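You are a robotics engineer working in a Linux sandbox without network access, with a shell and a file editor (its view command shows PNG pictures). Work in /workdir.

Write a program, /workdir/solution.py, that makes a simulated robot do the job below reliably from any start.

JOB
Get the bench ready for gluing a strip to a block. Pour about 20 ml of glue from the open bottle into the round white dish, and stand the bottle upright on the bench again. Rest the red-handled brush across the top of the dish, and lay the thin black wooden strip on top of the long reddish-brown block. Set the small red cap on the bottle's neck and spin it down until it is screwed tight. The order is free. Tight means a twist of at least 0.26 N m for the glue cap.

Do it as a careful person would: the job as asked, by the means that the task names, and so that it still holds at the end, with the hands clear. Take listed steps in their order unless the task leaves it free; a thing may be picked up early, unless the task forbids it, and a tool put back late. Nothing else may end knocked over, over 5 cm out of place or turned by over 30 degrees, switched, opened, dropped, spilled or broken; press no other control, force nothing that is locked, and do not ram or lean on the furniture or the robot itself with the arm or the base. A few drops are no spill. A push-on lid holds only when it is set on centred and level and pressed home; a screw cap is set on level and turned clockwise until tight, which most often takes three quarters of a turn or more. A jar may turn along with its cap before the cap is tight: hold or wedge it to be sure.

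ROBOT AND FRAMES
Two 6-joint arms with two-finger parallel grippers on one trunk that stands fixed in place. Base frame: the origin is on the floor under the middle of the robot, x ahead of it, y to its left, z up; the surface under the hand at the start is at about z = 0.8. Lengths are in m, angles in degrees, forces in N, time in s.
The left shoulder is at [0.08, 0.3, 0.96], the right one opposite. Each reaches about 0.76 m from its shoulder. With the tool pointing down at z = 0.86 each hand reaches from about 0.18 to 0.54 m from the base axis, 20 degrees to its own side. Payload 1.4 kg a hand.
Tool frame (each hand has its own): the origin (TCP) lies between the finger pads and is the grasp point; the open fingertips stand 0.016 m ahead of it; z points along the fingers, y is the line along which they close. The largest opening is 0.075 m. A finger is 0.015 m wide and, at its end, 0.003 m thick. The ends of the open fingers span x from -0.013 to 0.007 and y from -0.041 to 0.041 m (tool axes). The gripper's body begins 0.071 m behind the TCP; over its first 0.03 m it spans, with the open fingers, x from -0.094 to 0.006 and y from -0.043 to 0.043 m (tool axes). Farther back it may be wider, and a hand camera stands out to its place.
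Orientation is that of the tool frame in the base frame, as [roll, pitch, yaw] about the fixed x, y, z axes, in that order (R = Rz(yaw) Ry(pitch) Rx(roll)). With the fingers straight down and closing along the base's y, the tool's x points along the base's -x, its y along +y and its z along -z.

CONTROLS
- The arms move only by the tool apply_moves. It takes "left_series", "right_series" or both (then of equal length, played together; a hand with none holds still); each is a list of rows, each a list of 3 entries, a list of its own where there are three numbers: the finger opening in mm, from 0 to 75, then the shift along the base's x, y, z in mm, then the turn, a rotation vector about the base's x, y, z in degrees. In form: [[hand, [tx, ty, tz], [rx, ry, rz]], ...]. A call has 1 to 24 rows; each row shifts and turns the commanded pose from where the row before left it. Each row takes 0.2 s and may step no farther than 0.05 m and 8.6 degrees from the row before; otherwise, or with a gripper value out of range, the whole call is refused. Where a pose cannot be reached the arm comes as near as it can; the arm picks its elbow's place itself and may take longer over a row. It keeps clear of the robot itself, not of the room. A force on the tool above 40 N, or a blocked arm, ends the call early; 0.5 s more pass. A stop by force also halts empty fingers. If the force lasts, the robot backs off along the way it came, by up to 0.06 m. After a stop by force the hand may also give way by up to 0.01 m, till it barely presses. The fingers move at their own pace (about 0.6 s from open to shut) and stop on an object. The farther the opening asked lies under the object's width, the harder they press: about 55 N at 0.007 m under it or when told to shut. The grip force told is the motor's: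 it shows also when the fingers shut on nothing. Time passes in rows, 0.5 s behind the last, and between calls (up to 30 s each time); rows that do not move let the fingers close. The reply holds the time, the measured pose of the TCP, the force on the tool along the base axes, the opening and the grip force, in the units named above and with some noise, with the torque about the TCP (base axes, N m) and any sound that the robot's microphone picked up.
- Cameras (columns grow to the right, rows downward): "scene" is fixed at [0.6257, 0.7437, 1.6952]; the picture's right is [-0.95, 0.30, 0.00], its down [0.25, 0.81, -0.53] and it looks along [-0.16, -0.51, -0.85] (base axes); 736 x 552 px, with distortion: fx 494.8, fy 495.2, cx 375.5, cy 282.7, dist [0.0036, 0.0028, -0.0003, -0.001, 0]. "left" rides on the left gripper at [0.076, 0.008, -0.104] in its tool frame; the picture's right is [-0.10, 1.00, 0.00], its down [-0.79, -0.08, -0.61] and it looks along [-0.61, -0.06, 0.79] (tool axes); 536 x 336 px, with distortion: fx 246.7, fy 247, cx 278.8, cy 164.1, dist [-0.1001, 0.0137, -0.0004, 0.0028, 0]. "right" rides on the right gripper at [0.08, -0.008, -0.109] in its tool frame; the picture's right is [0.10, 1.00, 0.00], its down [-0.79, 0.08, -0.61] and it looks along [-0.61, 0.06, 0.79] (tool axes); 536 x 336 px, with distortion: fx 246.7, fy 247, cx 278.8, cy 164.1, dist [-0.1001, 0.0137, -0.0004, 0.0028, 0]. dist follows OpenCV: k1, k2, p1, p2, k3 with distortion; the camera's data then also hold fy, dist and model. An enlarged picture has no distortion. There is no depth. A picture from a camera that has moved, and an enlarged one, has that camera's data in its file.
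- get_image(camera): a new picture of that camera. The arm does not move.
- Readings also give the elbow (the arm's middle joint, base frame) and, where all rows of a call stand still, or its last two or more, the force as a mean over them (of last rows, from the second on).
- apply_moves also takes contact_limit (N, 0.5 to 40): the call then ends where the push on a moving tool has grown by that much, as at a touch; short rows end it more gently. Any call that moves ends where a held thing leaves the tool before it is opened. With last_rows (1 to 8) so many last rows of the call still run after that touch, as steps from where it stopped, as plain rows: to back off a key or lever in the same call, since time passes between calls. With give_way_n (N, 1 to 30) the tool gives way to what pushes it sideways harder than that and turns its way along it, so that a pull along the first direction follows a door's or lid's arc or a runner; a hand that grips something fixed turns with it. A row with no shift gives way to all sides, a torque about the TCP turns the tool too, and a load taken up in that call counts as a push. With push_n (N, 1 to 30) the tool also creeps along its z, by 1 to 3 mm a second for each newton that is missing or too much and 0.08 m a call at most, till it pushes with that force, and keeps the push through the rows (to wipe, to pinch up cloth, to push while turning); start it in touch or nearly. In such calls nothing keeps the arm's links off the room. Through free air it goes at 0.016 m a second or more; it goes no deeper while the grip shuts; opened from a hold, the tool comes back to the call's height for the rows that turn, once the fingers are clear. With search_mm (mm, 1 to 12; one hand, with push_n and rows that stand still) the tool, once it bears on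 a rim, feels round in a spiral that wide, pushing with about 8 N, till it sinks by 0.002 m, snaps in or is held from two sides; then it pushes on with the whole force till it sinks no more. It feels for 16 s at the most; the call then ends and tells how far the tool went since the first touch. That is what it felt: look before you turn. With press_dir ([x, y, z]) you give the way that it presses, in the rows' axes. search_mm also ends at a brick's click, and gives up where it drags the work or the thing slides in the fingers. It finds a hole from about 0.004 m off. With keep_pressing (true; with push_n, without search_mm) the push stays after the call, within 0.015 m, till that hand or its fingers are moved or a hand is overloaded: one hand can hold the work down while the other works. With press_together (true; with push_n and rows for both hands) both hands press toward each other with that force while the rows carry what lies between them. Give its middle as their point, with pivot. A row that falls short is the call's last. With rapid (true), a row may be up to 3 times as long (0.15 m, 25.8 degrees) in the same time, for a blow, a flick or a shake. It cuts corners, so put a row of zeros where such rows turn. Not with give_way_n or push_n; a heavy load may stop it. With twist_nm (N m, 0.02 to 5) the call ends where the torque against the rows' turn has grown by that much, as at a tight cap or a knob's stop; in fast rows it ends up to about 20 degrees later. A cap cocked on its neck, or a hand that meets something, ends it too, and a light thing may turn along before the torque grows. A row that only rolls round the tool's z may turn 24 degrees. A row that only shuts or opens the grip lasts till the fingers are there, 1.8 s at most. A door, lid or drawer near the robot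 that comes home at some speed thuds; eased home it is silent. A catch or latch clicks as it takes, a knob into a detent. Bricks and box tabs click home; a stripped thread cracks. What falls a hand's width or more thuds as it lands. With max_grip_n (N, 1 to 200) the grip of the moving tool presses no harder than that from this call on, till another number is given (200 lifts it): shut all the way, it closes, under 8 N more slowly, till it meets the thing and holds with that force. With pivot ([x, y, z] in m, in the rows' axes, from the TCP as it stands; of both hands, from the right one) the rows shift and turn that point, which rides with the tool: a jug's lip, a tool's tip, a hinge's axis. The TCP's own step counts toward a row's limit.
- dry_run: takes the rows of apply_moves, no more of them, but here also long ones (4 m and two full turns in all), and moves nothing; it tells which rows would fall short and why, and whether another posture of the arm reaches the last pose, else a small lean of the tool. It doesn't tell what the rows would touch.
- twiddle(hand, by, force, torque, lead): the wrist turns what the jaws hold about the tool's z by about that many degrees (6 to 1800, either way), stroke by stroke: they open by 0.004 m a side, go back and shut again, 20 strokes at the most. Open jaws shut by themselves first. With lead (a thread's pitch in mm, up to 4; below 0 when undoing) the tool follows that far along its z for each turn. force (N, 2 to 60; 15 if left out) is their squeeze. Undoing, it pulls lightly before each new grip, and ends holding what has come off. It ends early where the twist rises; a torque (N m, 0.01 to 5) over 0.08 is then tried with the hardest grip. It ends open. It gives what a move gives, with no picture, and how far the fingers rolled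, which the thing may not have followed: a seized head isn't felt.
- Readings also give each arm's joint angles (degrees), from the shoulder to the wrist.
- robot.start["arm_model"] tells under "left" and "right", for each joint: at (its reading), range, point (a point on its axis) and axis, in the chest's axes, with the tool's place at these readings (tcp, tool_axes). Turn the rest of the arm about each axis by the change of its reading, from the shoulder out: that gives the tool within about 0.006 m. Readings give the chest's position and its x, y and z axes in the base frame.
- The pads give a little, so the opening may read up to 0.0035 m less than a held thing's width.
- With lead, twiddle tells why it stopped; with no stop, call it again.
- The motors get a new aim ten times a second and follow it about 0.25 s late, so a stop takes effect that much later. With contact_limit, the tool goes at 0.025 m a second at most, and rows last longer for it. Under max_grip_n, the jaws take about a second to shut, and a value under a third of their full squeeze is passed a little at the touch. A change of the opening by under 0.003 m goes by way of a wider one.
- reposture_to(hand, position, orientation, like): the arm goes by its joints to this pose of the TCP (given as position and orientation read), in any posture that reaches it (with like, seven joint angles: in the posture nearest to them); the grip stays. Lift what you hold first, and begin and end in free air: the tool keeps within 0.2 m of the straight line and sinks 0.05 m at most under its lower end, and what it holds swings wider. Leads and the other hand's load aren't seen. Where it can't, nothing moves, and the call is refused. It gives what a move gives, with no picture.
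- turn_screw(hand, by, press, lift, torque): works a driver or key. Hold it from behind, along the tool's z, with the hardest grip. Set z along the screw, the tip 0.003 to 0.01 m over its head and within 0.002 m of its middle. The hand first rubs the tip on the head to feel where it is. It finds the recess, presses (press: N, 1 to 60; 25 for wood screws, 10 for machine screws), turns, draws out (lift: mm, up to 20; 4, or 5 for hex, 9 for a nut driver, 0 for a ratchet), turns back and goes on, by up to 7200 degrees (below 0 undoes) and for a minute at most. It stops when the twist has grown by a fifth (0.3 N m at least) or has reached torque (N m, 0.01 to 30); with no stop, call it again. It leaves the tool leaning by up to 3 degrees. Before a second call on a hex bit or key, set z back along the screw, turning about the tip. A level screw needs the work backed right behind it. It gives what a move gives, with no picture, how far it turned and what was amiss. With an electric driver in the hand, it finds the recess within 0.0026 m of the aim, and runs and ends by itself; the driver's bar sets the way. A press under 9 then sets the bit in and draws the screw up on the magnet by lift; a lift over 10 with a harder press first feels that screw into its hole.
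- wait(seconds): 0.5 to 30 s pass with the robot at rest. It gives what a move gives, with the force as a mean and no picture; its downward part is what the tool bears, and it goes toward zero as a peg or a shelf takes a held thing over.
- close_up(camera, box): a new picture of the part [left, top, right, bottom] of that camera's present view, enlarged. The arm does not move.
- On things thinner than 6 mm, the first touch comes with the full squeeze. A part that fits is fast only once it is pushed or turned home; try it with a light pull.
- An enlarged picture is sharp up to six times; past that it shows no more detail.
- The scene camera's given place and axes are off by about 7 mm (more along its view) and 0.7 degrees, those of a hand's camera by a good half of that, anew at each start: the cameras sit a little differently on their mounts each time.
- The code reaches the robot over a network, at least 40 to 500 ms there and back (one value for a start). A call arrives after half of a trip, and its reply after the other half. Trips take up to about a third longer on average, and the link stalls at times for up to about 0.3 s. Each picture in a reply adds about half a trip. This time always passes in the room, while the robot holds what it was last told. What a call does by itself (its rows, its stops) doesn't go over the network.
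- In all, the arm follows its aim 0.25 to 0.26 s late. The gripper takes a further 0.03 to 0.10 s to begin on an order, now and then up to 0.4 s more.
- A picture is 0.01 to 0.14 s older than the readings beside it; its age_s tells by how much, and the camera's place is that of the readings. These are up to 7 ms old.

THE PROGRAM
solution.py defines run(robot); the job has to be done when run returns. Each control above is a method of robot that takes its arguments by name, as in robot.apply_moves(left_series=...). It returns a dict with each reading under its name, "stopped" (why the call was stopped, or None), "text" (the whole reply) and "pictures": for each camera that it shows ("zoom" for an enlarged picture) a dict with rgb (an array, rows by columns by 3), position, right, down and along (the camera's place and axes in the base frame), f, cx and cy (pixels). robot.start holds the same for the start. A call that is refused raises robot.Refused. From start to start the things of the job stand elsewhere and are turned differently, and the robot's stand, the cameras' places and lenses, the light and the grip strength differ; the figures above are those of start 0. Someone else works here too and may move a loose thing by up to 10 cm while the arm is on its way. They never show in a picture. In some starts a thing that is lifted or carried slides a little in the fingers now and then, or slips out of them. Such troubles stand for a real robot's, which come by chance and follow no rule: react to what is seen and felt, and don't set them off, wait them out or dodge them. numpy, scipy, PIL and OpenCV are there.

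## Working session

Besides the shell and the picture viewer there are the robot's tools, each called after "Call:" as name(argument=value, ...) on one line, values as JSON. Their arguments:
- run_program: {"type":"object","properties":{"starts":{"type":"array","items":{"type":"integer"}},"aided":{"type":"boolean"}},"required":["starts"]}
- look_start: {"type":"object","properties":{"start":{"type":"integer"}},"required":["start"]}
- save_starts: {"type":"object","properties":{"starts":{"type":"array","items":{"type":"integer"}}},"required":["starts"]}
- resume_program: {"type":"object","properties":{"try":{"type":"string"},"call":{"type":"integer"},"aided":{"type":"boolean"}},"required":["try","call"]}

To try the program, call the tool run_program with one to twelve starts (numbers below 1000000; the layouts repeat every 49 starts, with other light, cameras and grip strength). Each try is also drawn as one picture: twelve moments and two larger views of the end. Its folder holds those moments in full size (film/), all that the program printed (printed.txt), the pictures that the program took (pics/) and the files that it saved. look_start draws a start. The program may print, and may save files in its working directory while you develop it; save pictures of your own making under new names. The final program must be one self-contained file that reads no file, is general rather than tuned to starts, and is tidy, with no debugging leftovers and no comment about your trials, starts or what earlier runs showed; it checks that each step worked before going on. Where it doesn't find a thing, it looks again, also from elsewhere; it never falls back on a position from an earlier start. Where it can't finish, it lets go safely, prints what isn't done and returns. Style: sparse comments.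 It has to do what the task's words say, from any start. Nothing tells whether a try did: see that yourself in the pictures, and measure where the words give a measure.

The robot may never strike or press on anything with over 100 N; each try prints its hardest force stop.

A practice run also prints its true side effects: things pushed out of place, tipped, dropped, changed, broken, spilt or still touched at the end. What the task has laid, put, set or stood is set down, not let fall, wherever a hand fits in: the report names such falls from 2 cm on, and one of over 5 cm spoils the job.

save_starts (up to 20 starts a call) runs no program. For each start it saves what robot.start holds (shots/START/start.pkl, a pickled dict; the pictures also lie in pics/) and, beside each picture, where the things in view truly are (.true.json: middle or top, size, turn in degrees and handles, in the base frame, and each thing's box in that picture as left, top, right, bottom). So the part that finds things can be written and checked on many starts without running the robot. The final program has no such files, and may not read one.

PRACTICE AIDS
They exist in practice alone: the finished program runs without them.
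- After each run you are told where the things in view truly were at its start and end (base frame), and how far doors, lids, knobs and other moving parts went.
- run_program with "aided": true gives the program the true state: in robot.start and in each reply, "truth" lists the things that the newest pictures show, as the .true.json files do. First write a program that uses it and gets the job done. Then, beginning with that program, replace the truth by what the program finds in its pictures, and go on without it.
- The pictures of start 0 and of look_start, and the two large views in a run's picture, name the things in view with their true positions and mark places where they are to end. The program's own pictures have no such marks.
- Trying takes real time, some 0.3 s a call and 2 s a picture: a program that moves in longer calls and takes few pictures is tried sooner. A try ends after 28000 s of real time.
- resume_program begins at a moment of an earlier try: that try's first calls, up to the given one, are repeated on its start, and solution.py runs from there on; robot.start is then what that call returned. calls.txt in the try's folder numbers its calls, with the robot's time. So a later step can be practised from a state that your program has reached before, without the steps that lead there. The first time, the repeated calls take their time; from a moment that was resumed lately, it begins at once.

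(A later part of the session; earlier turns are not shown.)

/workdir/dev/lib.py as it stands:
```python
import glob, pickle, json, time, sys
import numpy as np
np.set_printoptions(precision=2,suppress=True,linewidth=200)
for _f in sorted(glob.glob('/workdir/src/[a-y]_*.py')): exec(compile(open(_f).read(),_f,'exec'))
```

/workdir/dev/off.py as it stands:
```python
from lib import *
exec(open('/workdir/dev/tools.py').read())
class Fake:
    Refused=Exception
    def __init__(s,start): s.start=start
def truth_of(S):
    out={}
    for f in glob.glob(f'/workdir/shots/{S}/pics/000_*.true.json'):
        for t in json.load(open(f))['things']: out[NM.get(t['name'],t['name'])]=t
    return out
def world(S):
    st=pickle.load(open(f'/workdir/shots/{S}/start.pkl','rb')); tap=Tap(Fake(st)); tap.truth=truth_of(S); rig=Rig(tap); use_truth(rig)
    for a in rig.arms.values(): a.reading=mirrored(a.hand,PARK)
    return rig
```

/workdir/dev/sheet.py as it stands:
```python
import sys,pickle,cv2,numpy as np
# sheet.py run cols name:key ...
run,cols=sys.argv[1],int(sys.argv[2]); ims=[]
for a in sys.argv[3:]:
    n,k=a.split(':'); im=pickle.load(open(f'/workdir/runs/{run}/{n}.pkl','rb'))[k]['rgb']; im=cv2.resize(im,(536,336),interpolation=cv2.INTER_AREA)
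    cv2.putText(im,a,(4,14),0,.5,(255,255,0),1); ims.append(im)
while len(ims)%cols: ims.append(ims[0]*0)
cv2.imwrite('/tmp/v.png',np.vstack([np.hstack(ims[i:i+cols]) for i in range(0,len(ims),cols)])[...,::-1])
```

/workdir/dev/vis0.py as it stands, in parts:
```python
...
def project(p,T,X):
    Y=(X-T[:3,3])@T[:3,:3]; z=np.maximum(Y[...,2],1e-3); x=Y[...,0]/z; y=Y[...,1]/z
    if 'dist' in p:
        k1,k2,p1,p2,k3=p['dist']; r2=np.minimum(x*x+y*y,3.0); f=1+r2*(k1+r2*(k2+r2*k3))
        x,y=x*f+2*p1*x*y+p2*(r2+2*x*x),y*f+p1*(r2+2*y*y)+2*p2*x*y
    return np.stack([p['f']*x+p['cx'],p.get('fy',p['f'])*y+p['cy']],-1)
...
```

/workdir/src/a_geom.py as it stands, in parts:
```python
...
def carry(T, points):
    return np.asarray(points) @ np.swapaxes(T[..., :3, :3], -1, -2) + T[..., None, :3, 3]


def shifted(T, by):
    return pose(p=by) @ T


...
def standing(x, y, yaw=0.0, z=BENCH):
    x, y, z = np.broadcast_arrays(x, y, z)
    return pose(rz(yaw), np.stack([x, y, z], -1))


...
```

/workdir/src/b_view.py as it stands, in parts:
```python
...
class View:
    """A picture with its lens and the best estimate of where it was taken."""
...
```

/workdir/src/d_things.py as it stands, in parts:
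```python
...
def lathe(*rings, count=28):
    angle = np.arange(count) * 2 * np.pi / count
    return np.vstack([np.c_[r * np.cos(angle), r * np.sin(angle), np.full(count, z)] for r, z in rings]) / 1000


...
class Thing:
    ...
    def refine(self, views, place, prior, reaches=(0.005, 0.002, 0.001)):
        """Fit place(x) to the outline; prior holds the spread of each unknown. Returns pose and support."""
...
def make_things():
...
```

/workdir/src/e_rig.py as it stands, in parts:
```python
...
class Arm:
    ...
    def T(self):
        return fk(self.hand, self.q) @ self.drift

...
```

Call:
resume_program(try="007_start1", call=21, aided=true)

```text
start 1: the program ran to its end; ended at 113 s after 60 calls; force stops 0; side effects: glue tipped; glue is still touched; picture: runs/013_start1/film.png
truly, at the start (base frame, m): glue bottle middle [0.423, 0.109, 0.857], turned 100.0 degrees; glue dish middle [0.639, -0.141, 0.817], turned -142.0 degrees; cork-faced assembly bench top [0.54, 0.07, 0.8], turned -180.0 degrees; glue brush middle [0.545, 0.365, 0.808], turned 62.0 degrees; ebony strip middle [0.388, -0.087, 0.803], turned 82.0 degrees; mahogany block middle [0.379, -0.267, 0.809], turned -96.0 degrees; glue cap middle [0.469, 0.17, 0.812], turned -180.0 degrees; felt buffing block middle [0.639, 0.19, 0.815], turned -180.0 degrees
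truly, at the end (base frame, m): glue bottle middle [0.653, -0.238, 0.889], turned -170.0 degrees; glue dish middle [0.639, -0.141, 0.817], turned -142.0 degrees; cork-faced assembly bench top [0.54, 0.07, 0.8], turned -180.0 degrees; glue brush middle [0.545, 0.365, 0.808], turned 62.0 degrees; ebony strip middle [0.388, -0.087, 0.803], turned 82.0 degrees; mahogany block middle [0.379, -0.267, 0.809], turned -96.0 degrees; glue cap middle [0.469, 0.17, 0.812], turned -180.0 degrees; felt buffing block middle [0.639, 0.19, 0.815], turned -180.0 degrees
0.0522 39.3
0.0522 True [-2.93 -5.4   2.71] [-0.29  0.1  -0.79] [ 0.95  2.78 -4.05] {'name': 'glue bottle', 'centre': [0.423, 0.111, 0.881], 'size': [0.053, 0.053, 0.114], 'yaw': 100.0, 'tilt': 1, 'foot_top_z': [0.823, 0.939]} [423.02 107.57 824.21]
state held call 34 t 49.1
0.9759783136053652 100.0 90.0 [[  7.85  57.77  50.22  48.08   5.19 104.71]
 [ 19.51  59.93  42.84  52.33  48.09  96.81]] [14.9  25.97 37.88 50.08 60.28 66.83 73.6 ] [ 5.97 12.75 19.53 26.26 32.91 39.07 44.14]
0.0522 True [1.42 2.12 3.98] 69.48634427823976 {'name': 'glue bottle', 'centre': [0.654, -0.187, 0.874], 'size': [0.053, 0.053, 0.114], 'yaw': -171.0, 'tilt': 69, 'foot_top_z': [0.829, 0.919]} [ 0.66 -0.2   0.88]
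state ready call 42 t 77.8
{'apply_moves': [14, 161.885600566864, 48.8], 'get_image': [4, 3.7740323543548584, 0.0], 'close_up': [3, 4.706663370132446, 0.0]}
0 77 80.5 76.9 77 [ 7.1  1.3 -1.4] [] 171
1 80 82.4 79.7 80 [ 3.2 -0.1 -2.4] [] 179
2 82 84.0 81.6 82 [ 4.9  0.6 -2.1] [] 187
3 83 85.6 82.9 83 [-7.  -2.3 -1.9] [] 193
4 84 87.2 84.0 84 [ 6.4  1.2 -2.3] [] 204
5 85 88.8 84.9 85 [-4.  -1.3 -2.5] [] 216
6 86 90.5 86.2 86 [ 1.7  0.9 -1.2] [] 230
7 86 91.9 86.3 86 [-0.7 -0.5 -0.5] [] 242
8 87 93.5 86.9 87 [ 1.   0.9 -1. ] [] 255
9 87 94.9 87.1 87 [ 6.7  2.4 -0.1] [] 267
10 88 96.5 87.9 88 [ 2.3  1.1 -0.1] [] 282
11 88 98.2 88.0 88 [6.2 2.7 0. ] [] 296
12 89 99.8 88.9 89 [ 4.  -0.2 -0.1] [] 311
13 89 101.2 89.0 89 [-3.8 -1.1 -2.6] [] 323
state poured call 75 t 106.5
{'apply_moves': [29, 341.41427731513977, 74.5], 'get_image': [5, 5.211901903152466, 0.0], 'close_up': [19, 45.325040102005005, 0.0], 'wait': [1, 9.458522319793701, 3.0]}
{'name': 'glue dish', 'centre': [0.639, -0.141, 0.817], 'size': [0.07, 0.068, 0.035], 'yaw': -142.0, 'tilt': 0, 'foot_top_z': [0.8, 0.835]} {'name': 'glue bottle', 'centre': [0.653, -0.238, 0.889], 'size': [0.053, 0.053, 0.114], 'yaw': -170.0, 'tilt': 65, 'foot_top_z': [0.841, 0.937]}
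{'apply_moves': [31, 351.88178300857544, 79.7], 'get_image': [7, 8.300126552581787, 0.0], 'close_up': [21, 48.73297119140625, 0.0], 'wait': [1, 9.458522319793701, 3.0]}
```

```bash
cd /workdir; python dev/sheet.py 013_start1 4 lift:v r0:v r0:d p3:z p4:z p5:z p6:z p7:z p8:z p9:z p10:z p11:z p13:z e0:z e1:z e1:v f0:v f0:z f1:v f1:z; python - <<'E'
import cv2
im=cv2.imread('/tmp/v.png'); cv2.imwrite('/tmp/v.png',cv2.resize(im,None,fx=.85,fy=.85,interpolation=cv2.INTER_AREA))
E
```

```text
(no output)
```

View /tmp/v.png

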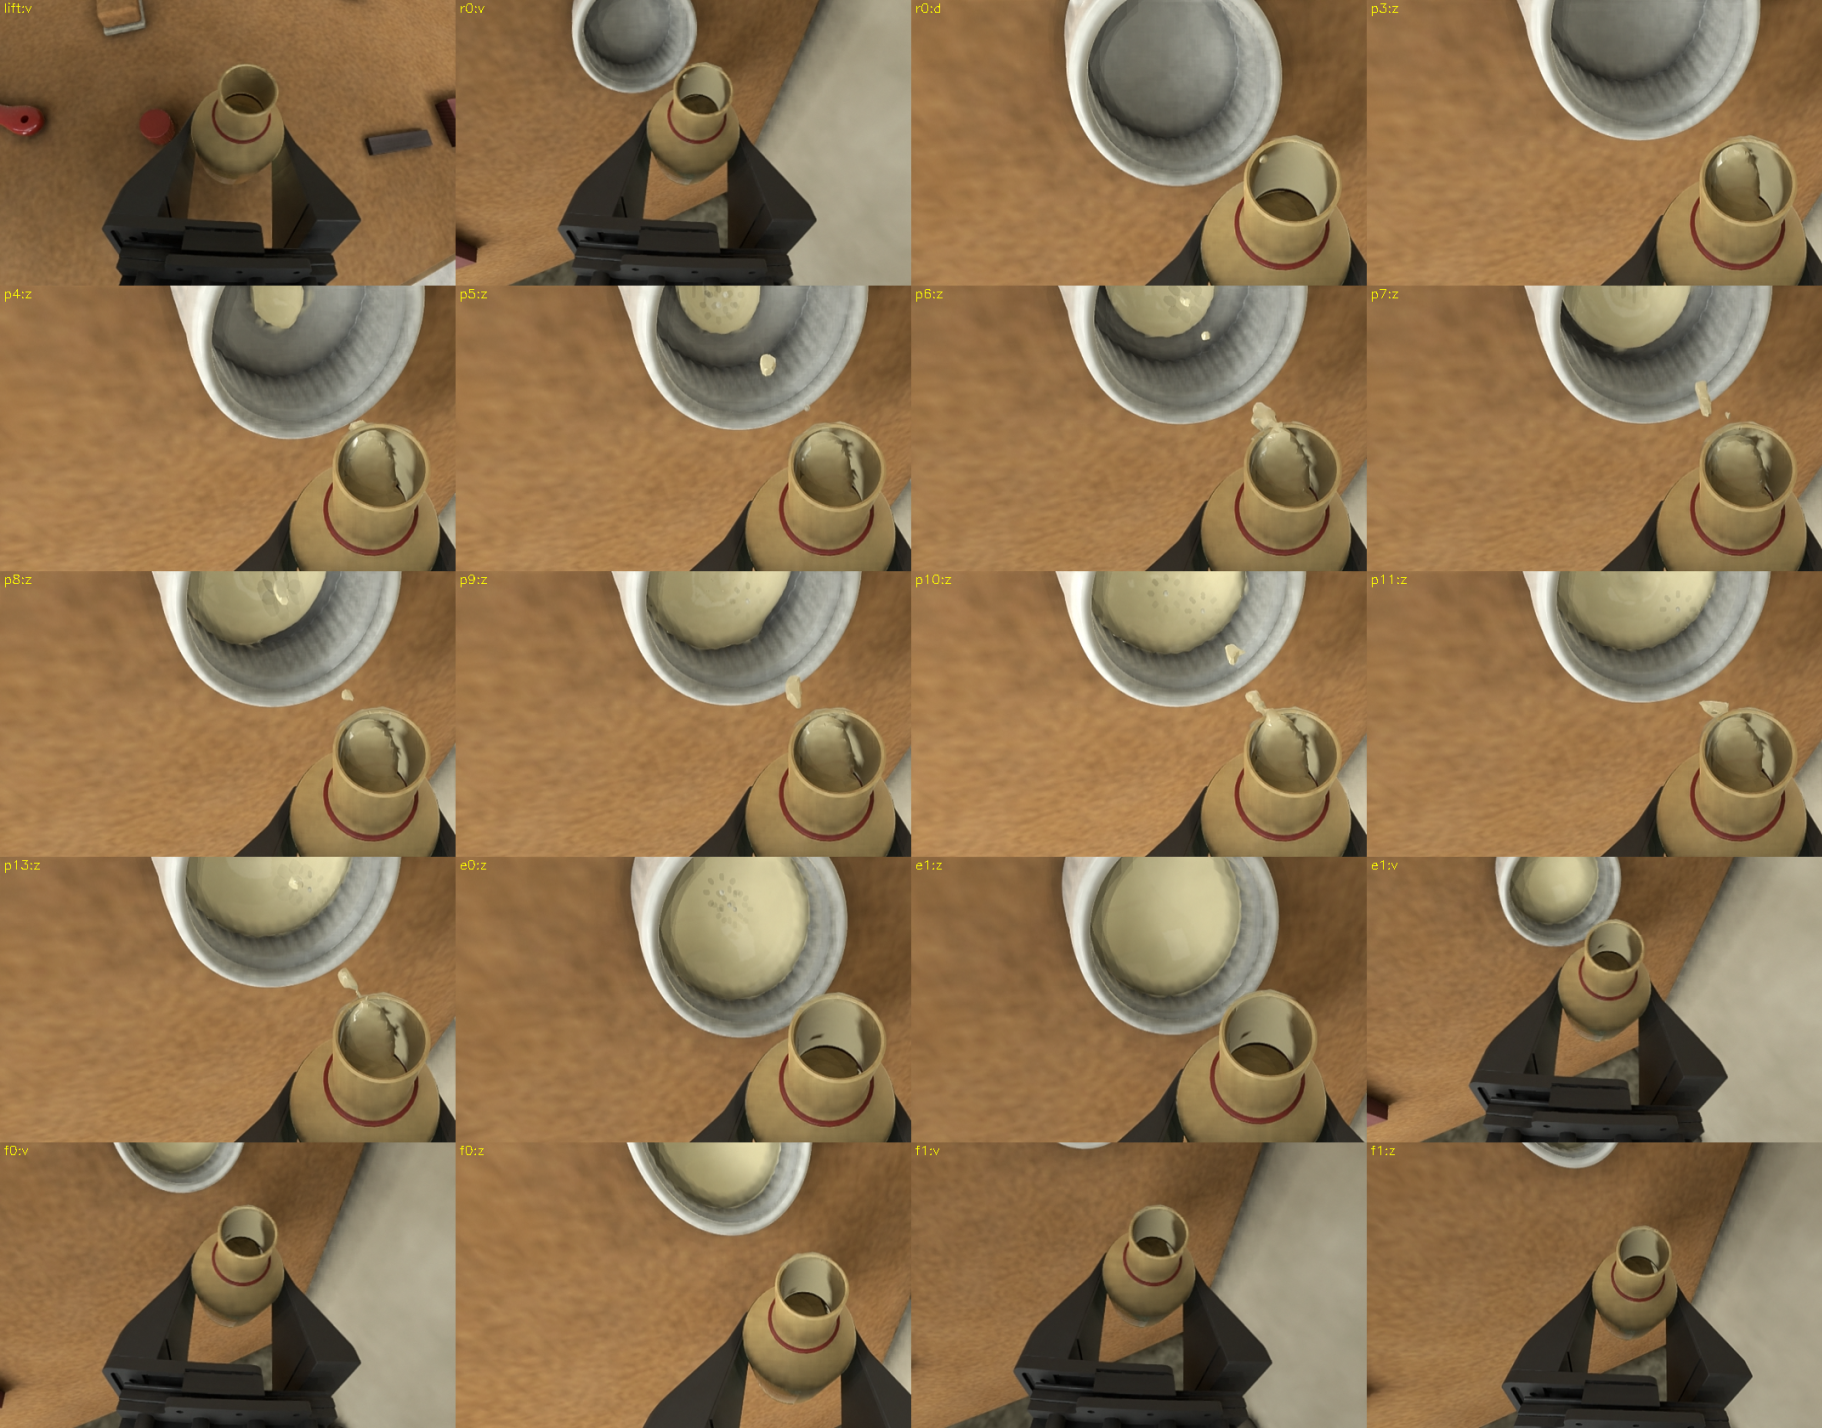

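```bash
cd /workdir/dev; cat >> off.py <<'E'
def loadview(run,name,key):
    d=pickle.load(open(f'/workdir/runs/{run}/{name}.pkl','rb'))[key]
    v=View(dict(rgb=d['rgb'],f=d['f'][0],fy=d['f'][1],cx=d['c'][0]+.5,cy=d['c'][1]+.5,dist=d['dist']),d['T'],d['cork'])
    v.hidden=np.unpackbits(d['hidden'])[:v.shape[0]*v.shape[1]].reshape(v.shape)>0; return v
def load(run,name): return pickle.load(open(f'/workdir/runs/{run}/{name}.pkl','rb'))
def outline(im,view,th,T,c=(0,255,255),s=1):
    for _,part in th.parts:
        cv2.polylines(im,[np.round((cv2.convexHull(view.project(carry(T,part)).astype(np.float32))+.5)*s*8-4).astype(np.int32)],True,c,1,cv2.LINE_AA,3)
def circle(im,view,T,r,z,c=(0,255,255),s=1):
    uv=view.project(carry(T,lathe((r,z),count=60)))
    for u in (uv+.5)*s-.5: cv2.circle(im,tuple(np.round(u*8).astype(int).tolist()),6,c,-1,cv2.LINE_AA,3)
def big(view,s=2): return cv2.resize(view.rgb,None,fx=s,fy=s,interpolation=cv2.INTER_CUBIC)
def show(ims,cols=2,name='/tmp/v.png'):
    h=max(i.shape[0] for i in ims); w=max(i.shape[1] for i in ims); ims=[np.pad(i,((0,h-i.shape[0]),(0,w-i.shape[1]),(0,0))) for i in ims]
    while len(ims)%cols: ims.append(ims[0]*0)
    cv2.imwrite(name,np.vstack([np.hstack(ims[i:i+cols]) for i in range(0,len(ims),cols)])[...,::-1])
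E
cat > t5.py <<'E'
from off import *
d=make_things()['dish']; ims=[]
for run,n,k,xy in [('013_start1','r0','d',(.639,-.141)),('013_start1','e1','z',(.639,-.141)),('009_start1','r0','d',(.639,-.141)),('013_start1','p9','z',(.639,-.141)),('008_start0','end','z',(.528,.051)),('013_start1','f0','z',(.639,-.141))]:
    v=loadview(run,n,k); T0=standing(*xy); T,s=d.refine([v],lambda x:shifted(T0,[x[0],x[1],x[2]]),[.02,.02,.001],(.008,.004,.002,.001)); print(n,T[:3,3]*1000,s,v.T[:3,3]-T[:3,3],v.f)
    im=big(v,1.7); 
    circle(im,v,T,34.5,33,s=1.7); circle(im,v,T,29.5,35,(255,0,0),s=1.7); circle(im,v,T,26,4,(0,0,255),s=1.7); ims.append(im)
show(ims)
E
python t5.py
```

```text
r0 [ 642.73 -145.76  806.26] 0.9733333333333334 [-0.03  0.05  0.14] [396.9 396.9]
e1 [ 642.37 -145.56  806.12] 0.9154929577464789 [-0.04  0.05  0.14] [396.9 396.9]
r0 [ 642.73 -149.17  806.27] 1.0 [-0.03 -0.03  0.15] [480.7 480.7]
p9 [ 639. -141.  800.] 0.0 [-0.04  0.06  0.13] [396.9 396.9]
end [531.93  41.08 799.71] 0.6630434782608695 [ 0.04 -0.22  0.15] [900.8 900.8]
f0 [ 642.51 -146.47  807.49] 1.0 [-0.03  0.02  0.15] [299.6 299.6]
```

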